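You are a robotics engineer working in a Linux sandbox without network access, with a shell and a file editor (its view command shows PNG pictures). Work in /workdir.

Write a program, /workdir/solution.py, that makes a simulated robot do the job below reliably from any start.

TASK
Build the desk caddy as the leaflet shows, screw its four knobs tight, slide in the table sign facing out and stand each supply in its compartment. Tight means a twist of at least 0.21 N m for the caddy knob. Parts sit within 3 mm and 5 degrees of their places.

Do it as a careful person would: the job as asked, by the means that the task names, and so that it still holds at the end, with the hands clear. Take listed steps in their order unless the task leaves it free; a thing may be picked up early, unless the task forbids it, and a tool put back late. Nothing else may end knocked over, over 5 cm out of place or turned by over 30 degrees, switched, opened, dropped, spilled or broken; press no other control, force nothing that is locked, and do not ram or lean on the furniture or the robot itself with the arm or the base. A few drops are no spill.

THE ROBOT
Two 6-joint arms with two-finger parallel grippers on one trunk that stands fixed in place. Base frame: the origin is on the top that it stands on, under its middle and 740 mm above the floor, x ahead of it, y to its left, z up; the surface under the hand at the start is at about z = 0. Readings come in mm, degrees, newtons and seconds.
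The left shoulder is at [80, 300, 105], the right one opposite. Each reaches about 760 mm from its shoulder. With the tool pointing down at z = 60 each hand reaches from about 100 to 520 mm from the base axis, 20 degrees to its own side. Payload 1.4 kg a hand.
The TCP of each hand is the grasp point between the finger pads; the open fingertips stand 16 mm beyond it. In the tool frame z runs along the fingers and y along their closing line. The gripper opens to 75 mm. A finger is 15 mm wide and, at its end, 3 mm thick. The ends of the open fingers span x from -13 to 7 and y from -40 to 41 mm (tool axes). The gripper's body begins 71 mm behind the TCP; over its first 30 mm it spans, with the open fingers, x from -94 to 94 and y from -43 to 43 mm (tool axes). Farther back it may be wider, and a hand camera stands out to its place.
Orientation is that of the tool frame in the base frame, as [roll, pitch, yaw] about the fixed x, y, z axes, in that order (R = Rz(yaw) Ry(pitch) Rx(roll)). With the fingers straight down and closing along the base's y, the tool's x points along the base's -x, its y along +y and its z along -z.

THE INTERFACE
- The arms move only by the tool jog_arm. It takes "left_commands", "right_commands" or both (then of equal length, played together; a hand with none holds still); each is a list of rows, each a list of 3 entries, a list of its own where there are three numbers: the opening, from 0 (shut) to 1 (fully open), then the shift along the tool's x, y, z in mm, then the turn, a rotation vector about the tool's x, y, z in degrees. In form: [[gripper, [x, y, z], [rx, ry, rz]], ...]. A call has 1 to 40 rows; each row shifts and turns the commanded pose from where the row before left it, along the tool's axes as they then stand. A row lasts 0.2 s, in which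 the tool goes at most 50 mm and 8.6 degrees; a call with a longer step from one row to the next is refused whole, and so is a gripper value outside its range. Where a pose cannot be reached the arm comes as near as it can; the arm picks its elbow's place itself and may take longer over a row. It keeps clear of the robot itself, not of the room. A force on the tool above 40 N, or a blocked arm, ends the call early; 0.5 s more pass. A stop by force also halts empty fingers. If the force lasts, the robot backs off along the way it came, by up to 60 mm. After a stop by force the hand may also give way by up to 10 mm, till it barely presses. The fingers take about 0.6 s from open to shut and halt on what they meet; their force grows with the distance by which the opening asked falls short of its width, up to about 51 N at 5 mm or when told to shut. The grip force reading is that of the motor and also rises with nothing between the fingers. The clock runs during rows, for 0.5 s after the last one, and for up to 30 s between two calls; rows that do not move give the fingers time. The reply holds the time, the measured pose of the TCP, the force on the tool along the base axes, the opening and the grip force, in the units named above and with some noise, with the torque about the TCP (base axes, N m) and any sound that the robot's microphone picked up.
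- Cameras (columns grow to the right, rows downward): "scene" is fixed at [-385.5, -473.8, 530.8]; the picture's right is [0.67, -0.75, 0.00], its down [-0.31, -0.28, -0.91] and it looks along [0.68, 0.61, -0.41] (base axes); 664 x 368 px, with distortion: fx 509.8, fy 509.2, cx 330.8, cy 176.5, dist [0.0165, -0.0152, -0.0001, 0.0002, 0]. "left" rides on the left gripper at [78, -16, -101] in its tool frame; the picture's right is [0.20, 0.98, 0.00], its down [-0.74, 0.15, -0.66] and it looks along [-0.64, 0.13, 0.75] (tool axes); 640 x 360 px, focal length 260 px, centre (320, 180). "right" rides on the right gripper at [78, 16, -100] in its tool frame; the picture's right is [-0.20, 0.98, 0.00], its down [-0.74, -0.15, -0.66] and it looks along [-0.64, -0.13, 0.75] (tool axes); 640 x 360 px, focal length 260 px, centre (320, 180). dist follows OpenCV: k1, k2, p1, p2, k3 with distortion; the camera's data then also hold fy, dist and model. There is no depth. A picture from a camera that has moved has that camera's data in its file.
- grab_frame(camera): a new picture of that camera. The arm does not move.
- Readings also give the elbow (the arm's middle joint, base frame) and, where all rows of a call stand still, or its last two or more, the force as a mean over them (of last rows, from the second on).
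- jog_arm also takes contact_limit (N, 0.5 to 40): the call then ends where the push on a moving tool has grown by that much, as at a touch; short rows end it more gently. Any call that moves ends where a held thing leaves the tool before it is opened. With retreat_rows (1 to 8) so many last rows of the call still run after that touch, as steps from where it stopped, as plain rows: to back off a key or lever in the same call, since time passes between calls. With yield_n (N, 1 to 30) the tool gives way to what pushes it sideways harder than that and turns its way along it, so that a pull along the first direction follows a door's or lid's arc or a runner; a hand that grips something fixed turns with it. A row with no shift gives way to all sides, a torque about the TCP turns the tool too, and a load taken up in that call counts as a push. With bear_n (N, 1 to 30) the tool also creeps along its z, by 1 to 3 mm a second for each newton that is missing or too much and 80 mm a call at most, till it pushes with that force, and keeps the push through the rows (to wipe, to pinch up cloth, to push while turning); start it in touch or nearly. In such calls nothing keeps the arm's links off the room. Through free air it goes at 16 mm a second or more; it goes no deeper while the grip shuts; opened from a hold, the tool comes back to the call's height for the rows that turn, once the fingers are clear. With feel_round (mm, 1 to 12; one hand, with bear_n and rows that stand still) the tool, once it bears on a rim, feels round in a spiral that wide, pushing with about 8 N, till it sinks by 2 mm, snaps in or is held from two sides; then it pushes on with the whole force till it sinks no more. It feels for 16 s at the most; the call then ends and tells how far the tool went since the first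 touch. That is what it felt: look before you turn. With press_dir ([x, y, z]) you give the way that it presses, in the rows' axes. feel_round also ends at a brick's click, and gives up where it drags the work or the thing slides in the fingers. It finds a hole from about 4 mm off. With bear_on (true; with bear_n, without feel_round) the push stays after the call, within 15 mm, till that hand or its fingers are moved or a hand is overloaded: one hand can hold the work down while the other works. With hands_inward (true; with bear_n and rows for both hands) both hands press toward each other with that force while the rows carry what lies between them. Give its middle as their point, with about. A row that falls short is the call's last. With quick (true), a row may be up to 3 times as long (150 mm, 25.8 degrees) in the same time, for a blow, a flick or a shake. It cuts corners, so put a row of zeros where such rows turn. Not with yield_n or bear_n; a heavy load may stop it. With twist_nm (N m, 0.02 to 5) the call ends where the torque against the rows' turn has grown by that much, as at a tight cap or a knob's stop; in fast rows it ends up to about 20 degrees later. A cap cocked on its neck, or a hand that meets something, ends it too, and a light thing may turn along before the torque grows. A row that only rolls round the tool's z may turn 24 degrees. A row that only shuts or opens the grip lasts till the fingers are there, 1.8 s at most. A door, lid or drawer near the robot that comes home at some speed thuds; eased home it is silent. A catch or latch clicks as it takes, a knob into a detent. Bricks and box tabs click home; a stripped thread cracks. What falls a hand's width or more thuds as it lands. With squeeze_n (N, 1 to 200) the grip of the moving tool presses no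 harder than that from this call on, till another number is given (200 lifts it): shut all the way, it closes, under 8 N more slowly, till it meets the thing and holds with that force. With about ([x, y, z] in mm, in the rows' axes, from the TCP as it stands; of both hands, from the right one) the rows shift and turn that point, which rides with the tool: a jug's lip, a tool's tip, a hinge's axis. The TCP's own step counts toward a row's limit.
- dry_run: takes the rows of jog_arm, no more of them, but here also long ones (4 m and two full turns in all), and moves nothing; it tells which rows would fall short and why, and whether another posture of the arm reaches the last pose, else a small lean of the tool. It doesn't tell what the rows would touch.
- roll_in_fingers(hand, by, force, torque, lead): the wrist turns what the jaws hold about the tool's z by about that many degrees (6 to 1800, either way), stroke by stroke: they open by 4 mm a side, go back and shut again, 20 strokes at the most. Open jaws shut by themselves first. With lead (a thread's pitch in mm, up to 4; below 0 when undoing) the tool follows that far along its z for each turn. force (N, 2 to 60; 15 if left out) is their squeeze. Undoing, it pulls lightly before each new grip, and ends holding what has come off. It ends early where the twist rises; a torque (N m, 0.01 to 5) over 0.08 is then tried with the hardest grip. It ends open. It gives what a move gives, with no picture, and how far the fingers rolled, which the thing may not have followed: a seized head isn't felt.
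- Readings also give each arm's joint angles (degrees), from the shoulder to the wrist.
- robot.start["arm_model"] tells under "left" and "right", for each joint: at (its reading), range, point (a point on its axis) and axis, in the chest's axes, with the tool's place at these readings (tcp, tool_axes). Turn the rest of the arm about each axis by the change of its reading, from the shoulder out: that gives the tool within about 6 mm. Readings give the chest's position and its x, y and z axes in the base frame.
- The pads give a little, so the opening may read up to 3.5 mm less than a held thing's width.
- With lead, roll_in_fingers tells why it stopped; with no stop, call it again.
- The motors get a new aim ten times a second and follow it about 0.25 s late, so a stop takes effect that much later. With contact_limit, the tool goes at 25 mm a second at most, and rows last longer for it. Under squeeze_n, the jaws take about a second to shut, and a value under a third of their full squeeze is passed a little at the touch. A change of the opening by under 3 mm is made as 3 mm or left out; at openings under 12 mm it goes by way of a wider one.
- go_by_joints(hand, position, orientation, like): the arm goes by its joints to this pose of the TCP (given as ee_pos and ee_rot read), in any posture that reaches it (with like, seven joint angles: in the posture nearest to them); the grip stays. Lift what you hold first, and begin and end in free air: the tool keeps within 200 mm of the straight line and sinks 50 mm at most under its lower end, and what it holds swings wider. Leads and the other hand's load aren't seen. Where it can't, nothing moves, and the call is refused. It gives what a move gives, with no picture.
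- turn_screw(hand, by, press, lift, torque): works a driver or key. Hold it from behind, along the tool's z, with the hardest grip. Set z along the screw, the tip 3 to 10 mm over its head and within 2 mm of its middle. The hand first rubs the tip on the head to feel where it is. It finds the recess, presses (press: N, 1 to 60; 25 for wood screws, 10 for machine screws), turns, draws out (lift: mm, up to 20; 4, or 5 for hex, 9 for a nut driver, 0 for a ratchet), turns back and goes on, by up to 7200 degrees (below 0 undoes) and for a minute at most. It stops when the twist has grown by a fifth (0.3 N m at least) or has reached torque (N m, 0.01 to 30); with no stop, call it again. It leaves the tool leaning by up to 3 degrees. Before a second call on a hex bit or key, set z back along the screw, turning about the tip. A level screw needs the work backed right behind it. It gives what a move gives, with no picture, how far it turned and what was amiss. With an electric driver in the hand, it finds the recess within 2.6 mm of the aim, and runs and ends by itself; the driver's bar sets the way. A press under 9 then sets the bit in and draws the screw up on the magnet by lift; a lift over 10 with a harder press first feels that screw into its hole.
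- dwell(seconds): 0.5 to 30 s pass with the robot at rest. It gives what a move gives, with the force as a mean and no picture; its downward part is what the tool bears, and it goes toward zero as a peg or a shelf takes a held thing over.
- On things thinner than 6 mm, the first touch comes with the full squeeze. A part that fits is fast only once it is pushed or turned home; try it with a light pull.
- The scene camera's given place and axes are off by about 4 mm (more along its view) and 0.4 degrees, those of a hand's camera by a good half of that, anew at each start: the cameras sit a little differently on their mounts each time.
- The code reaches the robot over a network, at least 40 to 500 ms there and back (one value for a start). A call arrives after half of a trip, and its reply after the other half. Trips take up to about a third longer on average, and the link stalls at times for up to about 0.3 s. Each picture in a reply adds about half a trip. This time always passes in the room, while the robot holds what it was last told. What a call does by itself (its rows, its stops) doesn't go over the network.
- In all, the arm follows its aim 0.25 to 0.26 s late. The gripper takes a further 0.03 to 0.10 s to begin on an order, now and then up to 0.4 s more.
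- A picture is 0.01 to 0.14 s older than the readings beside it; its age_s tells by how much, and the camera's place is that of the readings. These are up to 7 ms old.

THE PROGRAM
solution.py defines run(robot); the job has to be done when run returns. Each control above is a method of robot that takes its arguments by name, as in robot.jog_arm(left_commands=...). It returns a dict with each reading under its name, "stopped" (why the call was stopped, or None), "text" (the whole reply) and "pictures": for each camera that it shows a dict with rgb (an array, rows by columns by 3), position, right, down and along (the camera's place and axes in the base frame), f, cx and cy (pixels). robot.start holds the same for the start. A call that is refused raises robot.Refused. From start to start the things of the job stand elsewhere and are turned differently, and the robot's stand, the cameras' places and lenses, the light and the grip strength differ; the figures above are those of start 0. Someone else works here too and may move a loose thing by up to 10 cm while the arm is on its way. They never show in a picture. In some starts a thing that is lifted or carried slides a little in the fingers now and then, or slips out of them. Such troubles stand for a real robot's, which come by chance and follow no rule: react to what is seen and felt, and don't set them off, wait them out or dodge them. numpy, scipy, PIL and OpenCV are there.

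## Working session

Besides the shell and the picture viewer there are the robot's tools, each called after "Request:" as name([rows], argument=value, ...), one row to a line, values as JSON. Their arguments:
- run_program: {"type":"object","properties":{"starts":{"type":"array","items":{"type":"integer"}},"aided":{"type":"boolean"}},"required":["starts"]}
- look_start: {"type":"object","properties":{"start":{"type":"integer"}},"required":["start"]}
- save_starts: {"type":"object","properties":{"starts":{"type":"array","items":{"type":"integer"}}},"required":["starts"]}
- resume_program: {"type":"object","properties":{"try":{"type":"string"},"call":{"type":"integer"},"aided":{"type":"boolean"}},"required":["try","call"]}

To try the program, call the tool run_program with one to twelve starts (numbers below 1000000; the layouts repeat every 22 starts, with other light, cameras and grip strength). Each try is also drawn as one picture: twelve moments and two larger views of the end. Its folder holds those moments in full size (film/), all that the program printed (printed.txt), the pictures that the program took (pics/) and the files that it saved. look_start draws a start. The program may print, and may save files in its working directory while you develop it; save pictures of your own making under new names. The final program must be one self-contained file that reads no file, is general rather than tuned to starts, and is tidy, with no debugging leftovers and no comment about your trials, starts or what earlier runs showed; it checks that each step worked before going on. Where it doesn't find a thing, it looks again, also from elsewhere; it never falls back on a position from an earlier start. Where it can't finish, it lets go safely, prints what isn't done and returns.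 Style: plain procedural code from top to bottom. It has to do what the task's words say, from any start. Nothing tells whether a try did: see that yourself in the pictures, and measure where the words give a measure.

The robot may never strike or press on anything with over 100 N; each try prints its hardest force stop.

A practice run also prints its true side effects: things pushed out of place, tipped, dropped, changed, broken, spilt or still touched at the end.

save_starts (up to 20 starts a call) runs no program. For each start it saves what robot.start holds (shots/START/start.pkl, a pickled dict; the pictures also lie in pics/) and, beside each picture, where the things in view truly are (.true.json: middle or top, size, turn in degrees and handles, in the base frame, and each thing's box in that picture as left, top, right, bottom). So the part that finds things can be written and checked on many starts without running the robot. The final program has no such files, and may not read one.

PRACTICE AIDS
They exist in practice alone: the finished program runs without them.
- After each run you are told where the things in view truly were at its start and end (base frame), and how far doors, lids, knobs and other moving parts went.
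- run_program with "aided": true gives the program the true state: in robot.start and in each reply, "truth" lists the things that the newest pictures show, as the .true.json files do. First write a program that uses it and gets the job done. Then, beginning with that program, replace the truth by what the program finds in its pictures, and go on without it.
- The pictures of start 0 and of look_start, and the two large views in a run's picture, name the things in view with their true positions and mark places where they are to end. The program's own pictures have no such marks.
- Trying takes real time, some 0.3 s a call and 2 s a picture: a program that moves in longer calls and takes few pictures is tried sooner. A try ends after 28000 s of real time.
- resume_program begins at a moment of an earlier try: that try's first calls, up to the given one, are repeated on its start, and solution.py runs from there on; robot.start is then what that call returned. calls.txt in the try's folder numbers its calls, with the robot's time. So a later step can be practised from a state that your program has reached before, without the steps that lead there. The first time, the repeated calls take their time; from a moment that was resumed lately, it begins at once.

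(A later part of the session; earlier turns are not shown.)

```bash
cd /workdir && cat src/i_skills.py
```

```text
# ---------------------------------------------------------------- taking and letting go

AT_GRASP = [2.2, 2.2, 2.2, 2, 2, 2.5]


def see(job, view, thing, span=6):
    """Fits a standing thing to this view, looking wider if need be; a thing that is not there is lost."""
    if not (locate(job, view, thing, span, 6) or locate(job, view, thing, 48, 3)):
        thing["state"] = "lost"
        raise RuntimeError(f"the {thing['name']} is not where it was")


def see_held(job, view):
    thing = job["held"][view["hand"]]
    if not locate_in_hand(job, view, thing):
        raise RuntimeError(f"the {thing['name']} does not sit in the fingers as it should")


def reach_round(job, hand, thing, grasp, part):
    """Brings the open fingers to this grasp, guided by the camera; gives up if the thing stands otherwise than planned."""
    planned, lags = thing["pose"], []
    before = backed_off(job, hand, planned @ grasp, part["standoff"])
    short = inv(planned) @ backed_off(job, hand, planned @ grasp, SHORT)
    job["opening"][hand] = part["thickness"] + WAY_IN
    travel(job, hand, joints_to_reach(job, hand, before))
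    for attempt in range(8):
        view = look(job, hand)
        see(job, view, thing, 6 if attempt else 28)
        at = thing["pose"] @ grasp
        if np.abs(offset(planned, thing["pose"])).max() > 10:
            move_straight(job, hand, before)
            return False
        if not attempt and not would_follow(job, hand, joints_to_reach(job, hand, np.array([thing["pose"] @ short, at, drawn_up(job, hand, at)]))):
            job["barred"][hand].append(joints_to_reach(job, hand, at))
            return False
        miss = offset(thing["pose"] @ short, view["tool"])
        note("reach miss", miss)
        if (np.abs(miss) < np.array([1.8, 1.5, 4, 1.3, 1.3, 1.3]) * (1 + attempt / 8)).all():
            move_straight(job, hand, at @ inv(view["tool"]) @ true_pose(job, hand, job["aim"][hand]), 8, 3)
            if settle(job, hand, at, AT_GRASP):
                return True
            break
        approach(job, hand, thing["pose"] @ short, lags, -8 * at[:3, Z])
    raise RuntimeError(f"the hand does not settle over the {thing['name']}")


def shut_on(job, hand, thickness, squeeze=200):
    """Shuts the fingers; tells whether they hold something of this thickness."""
    set_opening(job, hand, 0, rest=6, squeeze_n=squeeze)
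    width = job["reading"][hand + "_gripper_width"]
    note("width", width, thickness)
    return max(1.2, thickness - 4) < width < thickness + 2.5


def take(job, hand, thing, grasp):
    """Picks up a standing thing, unless the hand has it already; tells whether it stood as planned."""
    if job["held"][hand]:
        return True
    if not reach_round(job, hand, thing, grasp, thing):
        return False
    view = look(job, hand)
    locate(job, view, thing)
    note("at grasp", offset(thing["pose"] @ grasp, view["tool"]))
    lean = abs(grasp[Z, Y])
    if not shut_on(job, hand, thing["thickness"] + 10 * lean, 10 if lean > 0.05 else thing["squeeze"]):
        raise RuntimeError(f"the fingers missed the {thing['name']}")
    grip = flat_grip(flattened(grasp), inv(thing["pose"]) @ view["tool"])
    thing.update({"state": "held", "grip": grip, "flat grip": grip, "fits": []})
    job["held"][hand] = thing
    start = true_pose(job, hand, job["aim"][hand])
    move_straight(job, hand, eased(job, hand, raised(start, LIFT)), 8, rest=0)
    move_straight(job, hand, drawn_up(job, hand, start), 8, squeeze_n=thing["squeeze"])
    see_held(job, look(job, hand))
    return True


def note_sag(job, hand):
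    """Notes how far the free hand hangs under its aim."""
    job["sag"] = (true_pose(job, hand, job["aim"][hand]) - true_pose(job, hand))[Z, 3]


def open_up(job, hand, thickness):
    """Takes the push off and opens the fingers a little."""
    carry_on(job, hand, [0, 0, (true_pose(job, hand) - true_pose(job, hand, job["aim"][hand]))[Z, 3] + job["sag"]])
    set_opening(job, hand, thickness + WAY_OUT, rest=3)


def let_go(job, hand):
    thing = job["held"][hand]
    open_up(job, hand, thing["thickness"])
    job["held"][hand], thing["state"] = None, "lost"
    carry_on(job, hand, [0, 0, 45], mm=12)


def set_down(job, hand, spot):
    """Stands the held thing on the table."""
    thing, lags = job["held"][hand], []
    travel(job, hand, joints_to_reach(job, hand, raised(spot, 40) @ inv(thing["grip"])))
    for _ in range(3):
        see_held(job, look(job, hand))
        approach(job, hand, raised(spot, 12) @ inv(thing["grip"]), lags, [0, 0, 10])
    note_sag(job, hand)
    carry_on(job, hand, [0, 0, -5 - (true_pose(job, hand) @ thing["grip"])[Z, 3]], mm=4)
    let_go(job, hand)
    thing.update(state="loose", pose=spot, rest=thing["rests"][0])
    see(job, look(job, hand), thing, 12)


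def relay(job, hand, thing, grasp, spot):
    if take(job, hand, thing, grasp):
        set_down(job, hand, spot)


def slide_caddy(job, hand, part, grasp, goal):
    """Slides and turns the caddy on the table by one of its parts."""
    caddy = job["caddy"]
    if not reach_round(job, hand, caddy, grasp, part):
        return
    note_sag(job, hand)
    shut_on(job, hand, part["thickness"])
    path, aim = slide_path(caddy["pose"], goal), true_pose(job, hand, job["aim"][hand])
    drive(job, hand, joints_to_reach(job, hand, path @ inv(caddy["pose"]) @ aim))
    caddy["pose"] = levelled(true_pose(job, hand) @ inv(grasp), np.eye(4))
    open_up(job, hand, part["thickness"])
    carry_on(job, hand, [0, 0, 50], mm=12)
    see(job, look(job, hand), caddy, 16)


# ---------------------------------------------------------------- putting things into the caddy

SEARCH = [(0, 0), (0, 0), (0, 0.8), (0, -0.8), (0.8, 0), (-0.8, 0), (0.8, 1.4), (-0.8, -1.4)]


def from_seat(job, hand, seat, q=None):
    """How far the held thing is from its seat in the caddy, along and about the seat's axes."""
    return offset(job["caddy"]["pose"] @ seat, true_pose(job, hand, q) @ job["held"][hand]["grip"])


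def line_up(job, hand, place, lags):
    """Brings the held thing to this place over the caddy, guided by the camera."""
    thing, caddy = job["held"][hand], job["caddy"]
    for attempt in range(10):
        approach(job, hand, caddy["pose"] @ place @ inv(thing["grip"]), lags, [0, 0, 10])
        view = look(job, hand)
        see(job, view, caddy)
        see_held(job, view)
        miss = from_seat(job, hand, place)
        note("line up miss", miss)
        if (np.abs(miss) < np.array([0.9, 0.8, 2.5, 0.9, 0.9, 0.7 if has_heading(thing) else 9]) * (1 + attempt / 6)).all():
            return note_sag(job, hand)
    raise RuntimeError(f"the {thing['name']} does not settle over its seat")


def lower_to(job, hand, seat, height):
    """Leads the held thing toward this height over its seat; tells how high it has come to rest."""
    carry_on(job, hand, [0, 0, height - from_seat(job, hand, seat, job["aim"][hand])[Z] + job["sag"]], mm=4)
    note("lower", height, from_seat(job, hand, seat), job["reading"][hand + "_wrist_force"])
    return from_seat(job, hand, seat)[Z]


def jiggle(job, hand, seat, size):
    """Shifts and turns the held thing a little each way, to free it from an edge."""
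    frame, start = job["caddy"]["pose"] @ seat, true_pose(job, hand, job["aim"][hand])
    steps = size * np.array([(1, 0, 0), (0, 1, 0.4), (-1, 0, 0), (0, -1, -0.4), (0.7, 0.7, -0.4), (-0.7, -0.7, 0.4), (0.3, 0.3, 0), (0, 0, 0)])
    drive(job, hand, joints_to_reach(job, hand, np.array([frame @ upright(x, y, 0, yaw) @ inv(frame) @ start for x, y, yaw in steps])))
    note("jiggle", from_seat(job, hand, seat))
    return from_seat(job, hand, seat)[Z]


def slide_down(job, hand, seat, start, end):
    """Leads the held thing down between two heights, freeing it where it catches; tells whether it got there."""
    for height in np.linspace(start, end, int((start - end) / 9) + 2)[1:]:
        reached, allowed = lower_to(job, hand, seat, height - 3 * (height == end)), height + (1.8 if height == end else 3.5)
        for size in (1.3, 2.5, 4):
            if reached > allowed:
                reached = jiggle(job, hand, seat, size)
        if reached > allowed:
            return False
    return True


def enter_level(job, hand, seat, lags, _):
    entry = job["held"][hand]["entry"]
    line_up(job, hand, raised(seat, entry + 3), lags)
    return lower_to(job, hand, seat, entry - 7) < entry - 3.5


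def enter_by_corner(job, hand, seat, lags, end):
    """Dips one corner of a plate into its groove, pushes it home there and brings the other corner down."""
    plate = job["held"][hand]
    half, mouth = plate["model"]["bounds"][1][X], raised(seat, plate["entry"])

    def place(x, y, z, slant, yaw):
        tilt = end * slant * np.degrees(np.arcsin(4 / half))
        return mouth @ pose([end * (half + x), y, z], spin(Z, yaw) @ spin(Y, tilt)) @ pose([-end * half, 0, 0])

    def lead(*keys):
        """Leads the plate through these places; tells the heights of its two corners over the mouth."""
        places = [place(*k) for a, b in zip(keys, keys[1:]) for k in np.linspace(a, b, int(np.abs(np.subtract(a, b)).max() / 1.5) + 3)[1:]]
        tools = job["caddy"]["pose"] @ np.array(places) @ inv(plate["grip"])
        drive(job, hand, joints_to_reach(job, hand, tools) + usual_lag(lags))
        corners = apply(inv(job["caddy"]["pose"] @ mouth) @ true_pose(job, hand) @ plate["grip"], np.outer([end, -end], [half, 0, 0]))
        note("corners", corners[0, X] * end - half, corners[:, Y], corners[:, Z], job["reading"][hand + "_wrist_force"])
        return corners[:, Z]

    over, dipped, level = (-1.8, 0, 3, 1, 0), (-1.8, 0, -5.5, 1, 0), (2.5, 0, -6, 0, 0)
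    line_up(job, hand, place(*over), lags)
    if lead(over, dipped)[0] > -3 and lead(dipped, (-1.8, 3, -5.5, 1, 0), (-1.8, -3, -5.5, 1, 0), dipped)[0] > -3:
        return False
    if lead(dipped, (3, 0, -6, 1, 0), level).max() > -3:
        lead(level, (2.5, 0, -6, 0, 2.2), (2.5, 0, -6, 0, -2.2), level)
    return lead(level, (0, 0, -9, 0, 0)).max() < -3.5


def insert(job, hand, seat):
    """Feels for the mouth of the seat and slides the held thing in."""
    thing, lags = job["held"][hand], []
    for attempt, (x, y) in enumerate(SEARCH):
        enter = enter_by_corner if thing["rack"] else enter_level
        if (enter(job, hand, seat @ upright(x, y), lags, (-1) ** attempt)
                and slide_down(job, hand, seat, thing["entry"] - 9, thing["release"])):
            return
        lower_to(job, hand, seat, thing["entry"] + 12)
    raise RuntimeError(f"the {thing['name']} does not go in")


def is_seated(job, view, thing, place):
    """Tells whether the view shows the thing at this place in the caddy."""
    expected = job["caddy"]["pose"] @ place
    bodies = [dict(thing, pose=expected)] + scene(job, view, dict(thing, pose=expected))[1:]
    share = fit(view, bodies, [1, 1, 4, 1, 1, 1 if has_heading(thing) else 1e-3], stages=ROUGH_TO_FINE[1:])
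    miss = offset(expected, bodies[0]["pose"])
    note("seated", thing["name"], share, colour_share(view, bodies), miss)
    return share > 0.3 and colour_share(view, bodies) > 0.3 and np.abs(miss).max() < 4.5


def check_seated(job, hand, thing, place):
    """Looks whether the thing that was let go sits at this place in the caddy, also from other sides."""
    view = look(job, hand)
    for _ in range(3):
        if locate(job, view, job["caddy"], 12, 6) and is_seated(job, view, thing, place):
            return
        view, = look_over(job, hand, apply(job["caddy"]["pose"], CADDY_OUTLINE), 1, [view]) or [view]
    raise RuntimeError(f"the {thing['name']} does not sit in its seat")


def build_in(job, thing, seat, state):
    thing.update(state=state, seat=seat)
    job["caddy"]["model"] = joined([(BASE, np.eye(4))] + [(t["model"], t["seat"]) for t in job["things"] if is_in(t)])


def build(job, hand, thing, grasp, seat):
    """Takes a thing, puts it into its seat and checks that it is there."""
    caddy, threaded = job["caddy"], bool(thing["swing"])
    if not take(job, hand, thing, grasp):
        return
    travel(job, hand, joints_to_reach(job, hand, caddy["pose"] @ raised(seat, waiting_height(job, thing)) @ inv(thing["grip"])))
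    planned = caddy["pose"]
    view = look(job, hand)
    see(job, view, caddy, 16)
    see_held(job, view)
    if np.abs(offset(planned, caddy["pose"])).max() > 15:
        return
    checkpoint(job, "over the seat " + thing["name"])
    move_straight(job, hand, caddy["pose"] @ raised(seat, thing["entry"] + 16) @ inv(thing["grip"]), 15)
    (start_thread if threaded else insert)(job, hand, seat)
    let_go(job, hand)
    check_seated(job, hand, thing, raised(seat, THREAD * threaded))
    build_in(job, thing, seat, "started" if threaded else "built")


# ---------------------------------------------------------------- screwing the knobs

THREAD, PULL, FREE_TURNS, MOST_TURNS = 6.0, 11, 5.6, 9
SNUG, TIGHT, IDLE_TWIST = 0.12, 0.33, 0.08
AT_KNOB = [2.2, 2.2, 1.5, 2, 2, 4]


def twist_on(job, hand):
    return job["reading"][hand + "_moment"][Z]


def press_on(job, hand, force):
    """Presses down with about this force: enough to keep the caddy put, too little to slide the fingers down the knob."""
    for _ in range(3):
        missing = force - job["reading"][hand + "_wrist_force"][Z]
        if missing > 2.5:
            carry_on(job, hand, [0, 0, -min(missing, 12)], mm=8)


def turn_round(job, hand, middle, degrees, step, sink=0, **options):
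    """Turns the aim clockwise round this point of the tool; tells whether the twist that was asked for ended that."""
    start = raised(true_pose(job, hand, job["aim"][hand]), -sink)
    axis, turns = pose(apply(start, middle)), np.linspace(0, -degrees, int(degrees / step + 1.99))[0 if sink else 1:]
    path = joints_to_reach(job, hand, axis @ pose(R=spin(Z, turns)) @ inv(axis) @ start)
    grown = drive(job, hand, path[np.minimum.accumulate(joint_room(path)) > 1], **options)
    note("turn", degrees, grown, twist_on(job, hand), job["reading"][hand + "_wrist_force"], job["reading"][hand + "_gripper_width"], (inv(job["caddy"]["pose"]) @ true_pose(job, hand))[Z, 3] - RIM - 0.6)
    return grown


def comes_along(job, hand, seat):
    """Pulls lightly at the held knob; tells whether the caddy rises with it."""
    caddy, knob, fits = job["caddy"], job["held"][hand], []
    lower_to(job, hand, seat, THREAD + PULL)
    view = look(job, hand)
    for rise in (0, PULL / 2):
        seen = dict(caddy, pose=raised(caddy["pose"], rise))
        share = fit(view, [seen] + scene(job, view, caddy)[1:], [4, 4, 8, 3, 3, 3])
        fits.append((share, offset(seen["pose"] @ seat, knob["pose"])[Z]))
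    note("pull", np.array(fits).ravel())
    return max(fits)[1] < THREAD + 0.4 * PULL


def start_thread(job, hand, seat):
    """Sets the knob on its stud, gives it a first turn and tries whether the thread has caught."""
    knob = job["held"][hand]
    line_up(job, hand, raised(seat, knob["entry"] + 4), [])
    lower_to(job, hand, seat, THREAD - 4)
    jiggle(job, hand, seat, 1.8)
    knob.update(state="threaded", seat=seat, turned=-knob["swing"][-1], idle=[IDLE_TWIST], pulls=0)
    turn_round(job, hand, knob["grip"][:3, 3], -knob["swing"][-1], STROKE_STEP)
    if not comes_along(job, hand, seat):
        knob["state"] = "held"
        raise RuntimeError("the knob's thread has not caught")
    lower_to(job, hand, seat, THREAD - 1)


def pull_tight(job, hand, knob):
    """Turns a snug knob on in small steps; returns the highest twist beyond that of idle turning."""
    twists, idle = [], max(IDLE_TWIST, np.median(knob["idle"]))
    while len(twists) < 12 and max(twists, default=0) < TIGHT:
        if len(twists) % 4 == 0:
            press_on(job, hand, min(15 + 2 * knob["pulls"], 19))
        turn_round(job, hand, np.zeros(3), 3.5, 1.8)
        twists.append(twist_on(job, hand) - idle)
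    note("PULLED", np.array(twists), idle)
    knob["pulls"] += max(twists) > SNUG
    return max(twists)


def tighten(job, hand, knob, grasps):
    """Turns a knob through these grasps, stroke by stroke, till it is snug, and then pulls it tight."""
    caddy, stroke, snug = job["caddy"], STROKE_STEP * (len(grasps) - 1), knob["pulls"] > 0
    if not reach_round(job, hand, caddy, grasps[0], knob):
        return
    while settle(job, hand, caddy["pose"] @ grasps[0], AT_KNOB):
        if knob["turned"] > MOST_TURNS * 360:
            raise RuntimeError("the knob does not come tight")
        if not shut_on(job, hand, knob["thickness"]):
            build_in(job, knob, None, "lost")
            raise RuntimeError("the knob is not on its stud")
        start, twist = true_pose(job, hand, job["aim"][hand]), 0
        if snug:
            twist = pull_tight(job, hand, knob)
            snug = twist > SNUG
        elif knob["turned"] + stroke < FREE_TURNS * 360:
            snug = turn_round(job, hand, np.zeros(3), stroke, 3 * STROKE_STEP, 4, quick=True, twist_nm=2 * SNUG)
            knob["idle"].append(twist_on(job, hand))
        else:
            press_on(job, hand, 11)
            snug = turn_round(job, hand, np.zeros(3), stroke, STROKE_STEP, twist_nm=SNUG)
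        angle = wrap(yaw_of(start @ inv(true_pose(job, hand))) - 150) + 150
        knob["turned"] += max(30, angle)
        move_straight(job, hand, turned(start, -angle), 12, 8, rest=0)
        job["opening"][hand] = knob["thickness"] + WAY_IN + 8
        if twist > max(TIGHT - 0.03 * max(knob["pulls"] - 2, 0), 0.26):
            knob["state"] = "built"
            drive(job, hand, [], rest=3)
            break
        back = np.r_[[angle] * 3, np.linspace(angle, 0, int(abs(angle) / 22) + 2)]
        drive(job, hand, joints_to_reach(job, hand, raised(turned(start, -back), 1)), quick=True)
        see(job, look(job, hand), caddy, 12)
    carry_on(job, hand, [0, 0, 45], mm=12)
```

```bash
cd /workdir && cat src/d_motion.py src/bb_kinds.py
```

```text
# ---------------------------------------------------------------- where the hands really are

def read_pose(reading, hand):
    return pose(reading[hand + "_ee_pos"], Rotation.from_euler("xyz", reading[hand + "_ee_rot"], degrees=True).as_matrix())


def motor_joints(job, hand):
    return joints_for(hand, read_pose(job["reading"], hand))


def true_pose(job, hand, q=None):
    """The fingers' real pose at these motor readings, or at the present ones."""
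    error = job["error"][hand]
    return pose(error[6:]) @ tool_at(hand, (motor_joints(job, hand) if q is None else q) + error[:6])


def joints_to_reach(job, hand, T):
    """The motor readings at which the fingers really have the pose T."""
    error = job["error"][hand]
    return joints_for(hand, pose(-error[6:]) @ T) - error[:6]


def other(hand):
    return "left" if hand == "right" else "right"


# ---------------------------------------------------------------- keeping clear

FINGER_BALLS = np.array([(3, 1.5, 13, 3), (-5, 1.5, 7, 3), (4, 2.5, 2, 4), (-15, 2, 0, 4), (2, 3, -12, 6), (-12, 3, -12, 6),
                         (-24, 2, -12, 6), (0, 6, -28, 9), (-18, 5, -28, 9), (-37, 4, -28, 8), (0, 10, -47, 13),
                         (-26, 8, -47, 12), (-52, 6, -50, 12), (2, 13, -60, 14), (-34, 11, -62, 14)])
BODY_BALLS = np.array([(x, y, -90, 24) for x in (-70, -38, -4) for y in (-20, 20)] + [(-44, 0, -125, 45), (40, 0, -112, 16)])
MAST_BALLS = np.array([(0, 0, 5, 52), (0, 0, 55, 38)] + [(-0.34 * (z - 60), 0, z, 28) for z in range(90, 620, 30)])
COLUMN_BALLS = np.array([(60, y, z, 38) for y in (-300, 300) for z in (15, 45, 75, 105)])
FINGER_ZONES = np.array([(-3, 0, 9, 8), (-10, -8, -20, 24)])
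HAND_ZONES = np.array([(-48, 0, -92, 65), (-46, 0, -150, 48), (80, -19, -109, 16)])
FIXED_ZONES = np.array([(66, y, 36, 37) for y in (-375, -225, 225, 375)] + [(59, y, 72, 45) for y in (-300, 300)]
                       + [(-2, 0, 29, 53), (-7, 0, 50, 47)] + [(-0.34 * (z - 55), 0, z, 32) for z in range(90, 400, 35)])
SHOULDER_ZONES = np.array([(-13, 0, -12, 57)])
UPPER_ARM_ZONES = np.array([(9, 0, 35, 40), (0, 0, 89, 38), (-19, 0, 159, 52), (0, 0, 230, 36)])
PARKED = np.array([-15, -30, 85, 75, 90, 0.0])
LEAFLET_SLOPE, LEAFLET_HEIGHT, WRIST_OFF_AXIS = 0.4, 290, 65
NEAREST_LEAFLET, NEAREST_WALL = 400, 570
OVER_EVERYTHING, OVER_CLUTTER = 145, 65


def on_both_fingers(balls, width):
    return np.vstack([balls * [1, side, 1, 1] + [0, side * width / 2, 0, 0] for side in (1, -1)])


def arm_balls(job, hand, q, width):
    """Centres and radii of balls that cover the hand, and of balls that cover the arm's links."""
    error = job["error"][hand]
    joints, T = arm_chain(hand, q + error[:6])
    local = np.vstack([on_both_fingers(FINGER_BALLS, width), BODY_BALLS, [*apply(job["mount"][hand], np.array([0, 0, -10])), 28]])
    links = joints[:1] + [a + (b - a) * k / count for a, b, count in zip(joints, joints[1:], (5, 5, 1)) for k in range(1, count + 1)]
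    return (apply(T, local[:, :3]) + error[6:], local[:, 3]), (np.stack(links, -2) + error[6:], np.full(len(links), 44.0))


def gap_to_thing(thing, centres, radii):
    model, local = thing["model"], apply(inv(thing["pose"]), centres)[..., None, :]
    beyond = np.maximum(model["low"] - local, local - model["high"])
    round_ones = model["cylinders"]
    beside = np.linalg.norm(local[..., :2] - round_ones[:, :2], axis=-1) - round_ones[:, 2]
    over = np.maximum(round_ones[:, 3] - local[..., Z], local[..., Z] - round_ones[:, 4])
    gaps = [np.linalg.norm(np.maximum(d, 0), axis=-1) + np.minimum(d.max(-1), 0) for d in (beyond, np.stack([beside, over], -1))]
    return (np.concatenate(gaps, -1).min(-1) - radii).min(-1)


def gap_to_balls(centres, radii, other_centres, other_radii):
    distance = np.linalg.norm(centres[..., :, None, :] - other_centres[..., None, :, :], axis=-1)
    return (distance - radii[:, None] - other_radii).min((-1, -2))


def gap_to_zones(hand, q, width):
    """The gap by the robot's own rule, which keeps wide zones round its hand clear of those round its other parts."""
    own = np.vstack([on_both_fingers(FINGER_ZONES, width), HAND_ZONES * [1, SIDE[hand], 1, 1]])
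    centres = apply(tool_at(hand, q), own[:, :3])
    elbow_room = 150.5 + 0.23 * q[..., 1] - q[..., 2]
    gaps = [3 * elbow_room, gap_to_balls(centres, own[:, 3], FIXED_ZONES[:, :3], FIXED_ZONES[:, 3])]
    for arm, angles in ((hand, q), (other(hand), PARKED)):
        shoulder = pose(arm_root(arm), spin(Z, -SIDE[arm] * angles[..., 0])) @ pose([SHOULDER_OUT, 0, 0])
        for frame, zones in ((shoulder, SHOULDER_ZONES), (shoulder @ pose(R=spin(Y, angles[..., 1])), UPPER_ARM_ZONES)):
            gaps.append(gap_to_balls(centres, own[:, 3], apply(frame, zones[:, :3]), zones[:, 3]))
    return np.min(gaps, 0)


def gap_to_room(job, centres, radii):
    """Clearance from the leaflets that lean at the far side of the table and from the walls."""
    x, y, z = np.moveaxis(centres, -1, 0)
    front, (right, left) = np.interp(y, *job["far edge"]), job["side edges"]
    leaflet = np.maximum((front + LEAFLET_SLOPE * z - x) / np.hypot(1, LEAFLET_SLOPE), z - LEAFLET_HEIGHT)
    return (np.minimum.reduce([leaflet, job["back wall"] - x, left - y, y - right]) - radii).min(-1)


def gap_to_fixtures(job, centres, radii):
    """Clearance from the room and from the camera's mast."""
    return np.minimum(gap_to_room(job, centres, radii), gap_to_balls(centres, radii, MAST_BALLS[:, :3], MAST_BALLS[:, 3]))


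def gap_to_things(job, centres, radii, ignore=None):
    """For each row of balls, the least gap to what stands on the table."""
    gap = np.full(len(centres), 999.0)
    for thing in standing_things(job) + job["racks"]:
        near = np.linalg.norm(centres - thing["pose"][:3, 3], axis=-1) - radii < 190
        rows, columns = near.any(1), near.any(0)
        if rows.any() and thing is not ignore:
            gap[rows] = np.minimum(gap[rows], gap_to_thing(thing, centres[rows][:, columns], radii[columns] + thing["margin"]))
    return gap


def clearance(job, hand, q, width, load=None, ignore=None):
    """For each row of q, the least gap from the arm and its load to anything else, and their least height."""
    (centres, radii), (links, link_radii) = arm_balls(job, hand, q, width)
    if load:
        carried = apply(true_pose(job, hand, q) @ load["grip"], load["model"]["points"][::3])
        centres, radii = np.concatenate([centres, carried], -2), np.r_[radii, np.zeros(carried.shape[-2])]
    lowest = (centres[..., Z] - radii).min(-1)
    gaps = [gap_to_balls(centres, radii, COLUMN_BALLS[:, :3], COLUMN_BALLS[:, 3]),
            gap_to_balls(centres, radii, links[..., :5, :], link_radii[:5] / 2), gap_to_zones(hand, q, width) + min(2 * job["troubles"] - 2, 6),
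            ((links[..., -1, :] - arm_root(hand)) * spin(Z, -SIDE[hand] * q[..., 0])[..., X]).sum(-1) - WRIST_OFF_AXIS]
    centres, radii = np.concatenate([centres, links], -2), np.r_[radii, link_radii]
    gaps += [gap_to_fixtures(job, centres, radii), gap_to_things(job, centres, radii, ignore)]
    for their_centres, their_radii in arm_balls(job, other(hand), PARKED, 75):
        gaps.append(gap_to_balls(centres, radii, their_centres[::2], their_radii[::2] + 20 * (their_centres[::2, Z] > 200)))
    return np.nan_to_num([np.min(gaps, 0), lowest], nan=-999)


def standing_things(job):
    """What stands on the table by itself; parts that are built in belong to the caddy's shape."""
    return [t for t in job["things"] if t["state"] == "loose"]


# ---------------------------------------------------------------- moving

FRICTION = np.array([0.2, 0.42, 0.47, 0.38, 0.35, 0.3])


def friction_at(q):
    """By how many degrees each joint trails its motor; at the shoulder that grows with the reach."""
    return FRICTION + [0, max(0.55 * np.sin(np.radians(q[1])), -0.25), 0, 0, 0, 0]


def rows_through(job, hand, postures):
    poses, opening = tool_at(hand, postures), float(np.clip(job["opening"][hand] / 75, 0, 1))
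    return [[opening, step[:3].tolist(), step[3:].tolist()] for step in map(offset, poses[:-1], poses[1:])]


def drive(job, hand, path, rest=1, **options):
    """Leads the arm through these joint angles, with each motor ahead by its friction, and lets it come to rest.

    Returns whether a twist that was asked for ended the move; any other stop is a mishap.
    """
    aim, lead, haste = job["aim"][hand], job["lead"][hand], 3 if "quick" in options else 1
    sent = [aim + lead]
    for q in path:
        aim, lead = q, np.clip(lead + 10 * (q - aim), -friction_at(q), friction_at(q))
        sent.extend(joint_path(hand, sent[-1], aim + lead, 49 * haste, 8.4 * haste))
    rows = rows_through(job, hand, sent + sent[-1:] * rest)
    for first in range(0, len(rows), 40):
        job["reading"] = job["robot"].jog_arm(**{hand + "_commands": rows[first:first + 40]}, **options)
        stop = job["reading"]["stopped"] or "out of reach" in job["reading"]["text"] and "a pose is out of reach"
        if stop:
            job["aim"][hand], job["lead"][hand], job["aim known"][hand] = motor_joints(job, hand), np.zeros(6), False
            if "twist_nm" in options and ("twist" in stop or "torque" in stop):
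                return True
            raise RuntimeError(stop.split(";")[0])
    job["aim"][hand], job["lead"][hand] = aim, lead
    return False


def renew_aim(job, hand):
    """Tells the motors outright where to be: at the start and after a stop their aim is known only roughly."""
    q = np.clip(job["aim"][hand], LOWEST, HIGHEST)
    T = tool_at(hand, q)
    job["reading"] = job["robot"].go_by_joints(hand=hand, position=T[:3, 3].tolist(), like=np.insert(q, 2, 0).tolist(),
                                               orientation=Rotation.from_matrix(T[:3, :3]).as_euler("xyz", degrees=True).tolist())
    job["aim"][hand], job["lead"][hand], job["aim known"][hand] = q, np.zeros(6), True


def would_follow(job, hand, path):
    """Asks the robot whether the arm would follow this path, without meeting the robot itself."""
    postures = np.vstack([job["aim"][hand] + job["lead"][hand], path[::-1 - len(path) // 40][::-1]])
    return "fall short" not in job["robot"].dry_run(**{hand + "_commands": rows_through(job, hand, postures)})["text"]


def joint_path(hand, start, end, mm=42, degrees=7.5):
    """Joint angles from start to end, in even steps no longer than given."""
    fine = tool_at(hand, np.linspace(start, end, 13))
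    steps = offset(fine[:-1], fine[1:]) * 12
    count = max(np.linalg.norm(steps[:, :3], axis=1).max() / mm, np.linalg.norm(steps[:, 3:], axis=1).max() / degrees)
    return np.linspace(start, end, int(count) + 2)[1:]


def straight_path(job, hand, start, end, mm=30, degrees=6):
    """Motor angles that lead the fingers straight from one real pose to another."""
    step = offset(start, end)
    count = int(max(np.linalg.norm(step[:3]) / mm, np.linalg.norm(step[3:]) / degrees)) + 1
    return joints_to_reach(job, hand, between(start, end, count))


def move_straight(job, hand, goal, mm=30, degrees=6, **options):
    path = straight_path(job, hand, true_pose(job, hand, job["aim"][hand]), goal, mm, degrees)
    if joint_room(path).min() < -1:
        raise RuntimeError("a pose is out of reach")
    drive(job, hand, path, **options)


def lifted(hand, q, height, inward):
    """A posture with the wrist higher and nearer to the arm's root; the hand tilts outward as far as it has to."""
    T = tool_at(hand, q)
    wrist = apply(T, WRIST_IN_TOOL)
    out = (wrist - arm_root(hand)) * [1, 1, 0]
    reach = np.linalg.norm(out)
    goal = wrist + [0, 0, height] - out / reach * min(inward, reach - 170)
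    for tilt in range(0, 70, 5):
        R = Rotation.from_rotvec(np.cross(out / reach, [0, 0, 1]) * tilt, degrees=True).as_matrix() @ T[:3, :3]
        higher = joints_for(hand, pose(goal - R @ WRIST_IN_TOOL, R))
        if joint_room(higher) > min(1.0, joint_room(q)):
            return higher
    return q


def free_ways(job, hand, start, end):
    """Paths between two postures that keep clear of everything and, away from their ends, well over the table."""
    width, load = max(job["opening"][hand], job["reading"][hand + "_gripper_width"]), job["held"][hand]
    end_gaps, end_heights = clearance(job, hand, np.array([start, end]), width, load)
    lower_ones = []
    for height, inward in ((0, 0), (40, 0), (80, 0), (130, 0), (80, 100), (180, 60), (130, 200), (40, -70), (130, -70), (220, 300)):
        stops = [start, lifted(hand, start, height, inward), lifted(hand, end, height, inward), end] if height else [start, end]
        fine = np.vstack([joint_path(hand, a, b, 15, 5) for a, b in zip(stops, stops[1:])])
        from_ends = np.linalg.norm(tool_at(hand, fine)[:, None, :3, 3] - tool_at(hand, np.array([start, end]))[:, :3, 3], axis=2)
        gaps, heights = clearance(job, hand, fine, width, load)
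        lowest = heights[heights < (end_heights - 4 + 0.4 * from_ends).min(1)].min(initial=999)
        if (gaps >= np.minimum(22, (end_gaps - 2 + 0.1 * from_ends).min(1))).all() and lowest >= job["floor"]:
            lower_ones.append(np.vstack([joint_path(hand, a, b) for a, b in zip(stops, stops[1:])]))
            if lowest >= OVER_EVERYTHING:
                yield lower_ones.pop()
    yield from lower_ones


def travel_if_free(job, hand, q):
    """Takes the arm through free air to this posture, with the other one parked; tells whether there was a way."""
    if not job["aim known"][hand]:
        renew_aim(job, hand)
    for path in free_ways(job, hand, job["aim"][hand], q):
        if job["at work"] == other(hand):
            park(job, other(hand))
        if would_follow(job, hand, path):
            job["at work"] = hand
            drive(job, hand, path)
            return True
    return False


def travel(job, hand, q):
    if not travel_if_free(job, hand, q):
        job["barred"][hand].append(q)
        raise RuntimeError("there is no free way")


def set_opening(job, hand, width, **options):
    job["opening"][hand] = width
    drive(job, hand, [], **options)


def park(job, hand):
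    travel(job, hand, PARKED)
    job["at work"] = None


def usual_lag(lags):
    return np.mean([lag for lag, _ in lags[-4:]], 0)


def approach(job, hand, goal, lags, back):
    """Backs off and comes to the goal with every joint under way in the direction that it will keep.

    The joints then end with much the same lag behind the aim each time; lags collects it.
    """
    q = joints_to_reach(job, hand, goal)
    run_up = joints_to_reach(job, hand, pose(back) @ goal) - q
    sense = lags[0][1] if lags else np.where(run_up < 0, -1, 1)
    q = q + (usual_lag(lags) if lags else 0)
    away = q + sense * np.maximum(np.abs(run_up), 0.7)
    if not min(joint_room(q), joint_room(away)) > -1:
        raise RuntimeError("a pose is out of reach")
    drive(job, hand, np.vstack([joint_path(hand, job["aim"][hand], away, 25, 5), [away], joint_path(hand, away, q, 3, 0.8)]))
    lags.append((job["aim"][hand] - motor_joints(job, hand), sense))
    note("lag", lags[-1][0] * -sense, (true_pose(job, hand, q) - true_pose(job, hand))[:3, 3])
    if np.linalg.norm((true_pose(job, hand, q) - true_pose(job, hand))[:3, 3]) > 14:
        raise RuntimeError("something is in the hand's way")


def settle(job, hand, goal, allowed):
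    """Corrects the aim a little till the fingers are this near to the goal; tells whether they came near."""
    for _ in range(5):
        miss = np.abs(offset(goal, true_pose(job, hand)))
        note("settle", offset(goal, true_pose(job, hand)))
        if (miss < allowed).all() or np.abs(offset(goal, true_pose(job, hand, job["aim"][hand]))).max() > 14:
            break
        move = joints_to_reach(job, hand, goal) - motor_joints(job, hand)
        drive(job, hand, joint_path(hand, job["aim"][hand], job["aim"][hand] + move * (np.abs(move) > 0.08), 4, 3))
    return (np.abs(offset(goal, true_pose(job, hand))) < 2 * np.array(allowed)).all()


def carry_on(job, hand, shift, mm=8, **options):
    """Moves the aim straight on by this shift in the room's axes."""
    start = true_pose(job, hand, job["aim"][hand])
    move_straight(job, hand, pose(shift) @ start, mm, **options)


# ---------------------------------------------------------------- the parts and supplies

def grasp_at(point, yaw=0, tilt=0, back=0):
    """The tool's pose in a thing's frame, with the middle of the pads at this point or back from it."""
    return pose(point, spin(Z, yaw) @ spin(Y, -tilt) @ DOWN) @ pose([2, 0, -back])


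def grasps_round(height, step, tilts=(-55, -45, -30, -15, 0, 15, 30, 45, 55, 62)):
    return [grasp_at([0, 0, height], yaw, tilt, 9 * (abs(tilt) > 40)) for yaw in range(0, 360, step) for tilt in tilts]


def leaning(grasp, degrees):
    """The grasp with the hand leaning out of the pads' plane, about the fingertips."""
    tips, across = pose(apply(grasp, np.array([0, 0, 12]))), np.cross([0, 0, 1], grasp[:3, Y])
    return tips @ pose(R=Rotation.from_rotvec(across * degrees, degrees=True).as_matrix()) @ inv(tips) @ grasp


def flattened(grasp):
    """The grasp as it is once the thing has turned to lie flat between the pads."""
    return leaning(grasp, np.degrees(np.arcsin(grasp[Z, Y])))


def grasps_across(height, xs=(0,), y=0, centred=False):
    """Grasps by the faces of a plate; a centred one has the fingers' broad part in the middle, not their pads."""
    return [upright(x, y, 0, yaw) @ grasp_at([(0.32 * tilt - 9.9) * centred, 0, height], 0, tilt)
            for x in xs for yaw in (0, 180) for tilt in ((10, 20, 30) if centred else (-15, 0, 10, 20, 30))]


def kind(name, model, marks, grasps, thickness, seats, entry, count=1, look_alike=1,
         rack=False, handles=(), squeeze=200, steepest=35, swing=(), release=0, margin=0):
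    """What is known about one kind of thing.

    marks are points inside it, and look_alike counts the turns at which it looks much the same.
    seats are its places in the caddy; it begins to go in at entry above them and is let go at release.
    There the hand may tilt by steepest and must be able to turn by swing.
    handles are grasps by which it can move the caddy once it is built in.
    A hand that passes it keeps off by margin more than usual.
    """
    return dict(name=name, model=model, marks=np.array(marks, float), colours=set(model["colours"]) - {OTHER},
                grasps=np.array(grasps), thickness=thickness, seats=np.array(seats), entry=entry, count=count,
                signs=np.zeros(look_alike), rack=rack, rests=[pose([0, 0, RACK_FLOOR * rack])], handles=np.array(handles),
                squeeze=squeeze, steepest=steepest, swing=swing, release=release, margin=margin,
                standoff=model["bounds"][1][Z] - grasps[0][Z, 3] + 42)


def rack_of(plate):
    """The part of a rack in which this plate stands."""
    reach = plate["model"]["bounds"][1][X] + 8
    return dict(model=make_model([(-reach, reach, -14, 14, -RACK_FLOOR, 13, BROWN)], step=20), pose=plate["pose"], margin=0)


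def plate_marks(middle=44):
    return [(0, 0, middle)] + [(x, 0, z) for x in (-40, -15, 15, 40) for z in (36, 52)]


def wall_kind(name, colour, turn, grasps):
    return kind(name + " wall", WALL[colour], plate_marks(), grasps, 8.8, [upright(0, 0, 0, turn) @ upright(0, -STUD, FLOOR)],
                62.6, look_alike=2, rack=True, handles=grasps_across(56, (-24, 24), centred=True) if colour != RED else ())


def supply_kind(name, model, height, x, y):
    return kind(name, model, [(0, 0, z) for z in (55, 25, 40, 80, 95)], grasps_round(height, 15),
                2 * model["cylinders"][:, 2].max(), [upright(x, y, FLOOR, turn) for turn in range(0, 360, 15)], 62,
                squeeze=15, margin=5)


RACK_FLOOR = 5.0
RACK_MARKS = [(x, y, 4) for x in (-22, 0, 22) for y in (-8, 8)]
POSTS = [kind("post", POST, [(0, 0, z) for z in (45, 30, 56)] + [(x, y, 50) for x in (-8, 8) for y in (-8, 8)],
              grasps_round(56, 90) + [grasp_at([0, 0, 59], yaw, tilt, 13) for yaw in range(0, 360, 90) for tilt in (-30, -35, -40)],
              24, [upright(x, y, POCKET_FLOOR, 90 * k) for k, (x, y) in enumerate(CORNERS)], 73.5,
              count=4, look_alike=4, handles=grasps_round(56, 90, (-30, -15, 0, 15, 30, 45)))]
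WALLS = [wall_kind("red", RED, 0, grasps_across(53.5, y=2.2, centred=True))] + [
    wall_kind(name, colour, turn, grasps_across(46, y=2.2)) for name, colour, turn in
    (("yellow", YELLOW, 90), ("green", GREEN, 180), ("blue", BLUE, 270))]
LOWERS = [kind("lower divider", LOWER, plate_marks(24), grasps_across(44), 4,
               [upright(0, 0, FLOOR, turn) for turn in (0, 180)], 62, rack=True)]
UPPERS = [kind("upper divider", UPPER, plate_marks(), grasps_across(50, (-25, 25), centred=True), 4,
               [upright(0, 0, FLOOR, turn) for turn in (90, 270)], 62, rack=True)]
KNOBS = [kind("knob", KNOB, [(0, 0, 8)] + [(x, y, 7) for x in (-6, 6) for y in (-6, 6)],
              [grasp_at([0, 0, height], yaw, tilt, 12) @ pose([-2, 0, 0]) for yaw in range(0, 360, 15)
               for tilt, height in ((0, 8), (20, 8), (40, 8), (-20, 9), (-30, 10), (-40, 11))], 27.6,
              [upright(x, y, RIM + 0.6, turn) for x, y in CORNERS for turn in range(0, 360, 15)], 7.4,
              count=4, steepest=5, swing=(-50, -100))]
SIGNS = [kind("table sign", SIGN, [(x, 0, z) for x in (0, -17, 17) for z in (42, 28)],
              [grasp_at([0, 0, 34], yaw, tilt, 17) @ pose([-4, 0, 0]) for yaw in (0, 180) for tilt in (-15, 0, 15, 30)]
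              + [leaning(upright(0, 0, 0, yaw) @ grasp_at([x, 0, 41], 0, tilt, 16), lean)
                 for yaw in (0, 180) for x in (0, -12, 12) for tilt in (-28, -34) for lean in (-12, -6, 0, 6, 12)], 3,
              [upright(0, -58.45, 38)], 34.3, look_alike=2, rack=True, release=4)]
SUPPLIES = [supply_kind("glue bottle", BOTTLE, 82, 25, 25),
            supply_kind("crayon tube", CRAYONS, 88, -25, -25),
            supply_kind("glue stick", STICK, 95, 25, -25),
            supply_kind("pencil tube", PENCILS, 98, -25, 25)]
STEPS = [POSTS, WALLS, LOWERS, UPPERS, KNOBS, SIGNS] + [[supply] for supply in SUPPLIES]
KINDS = SUPPLIES + WALLS + UPPERS + LOWERS + SIGNS + POSTS + KNOBS
```

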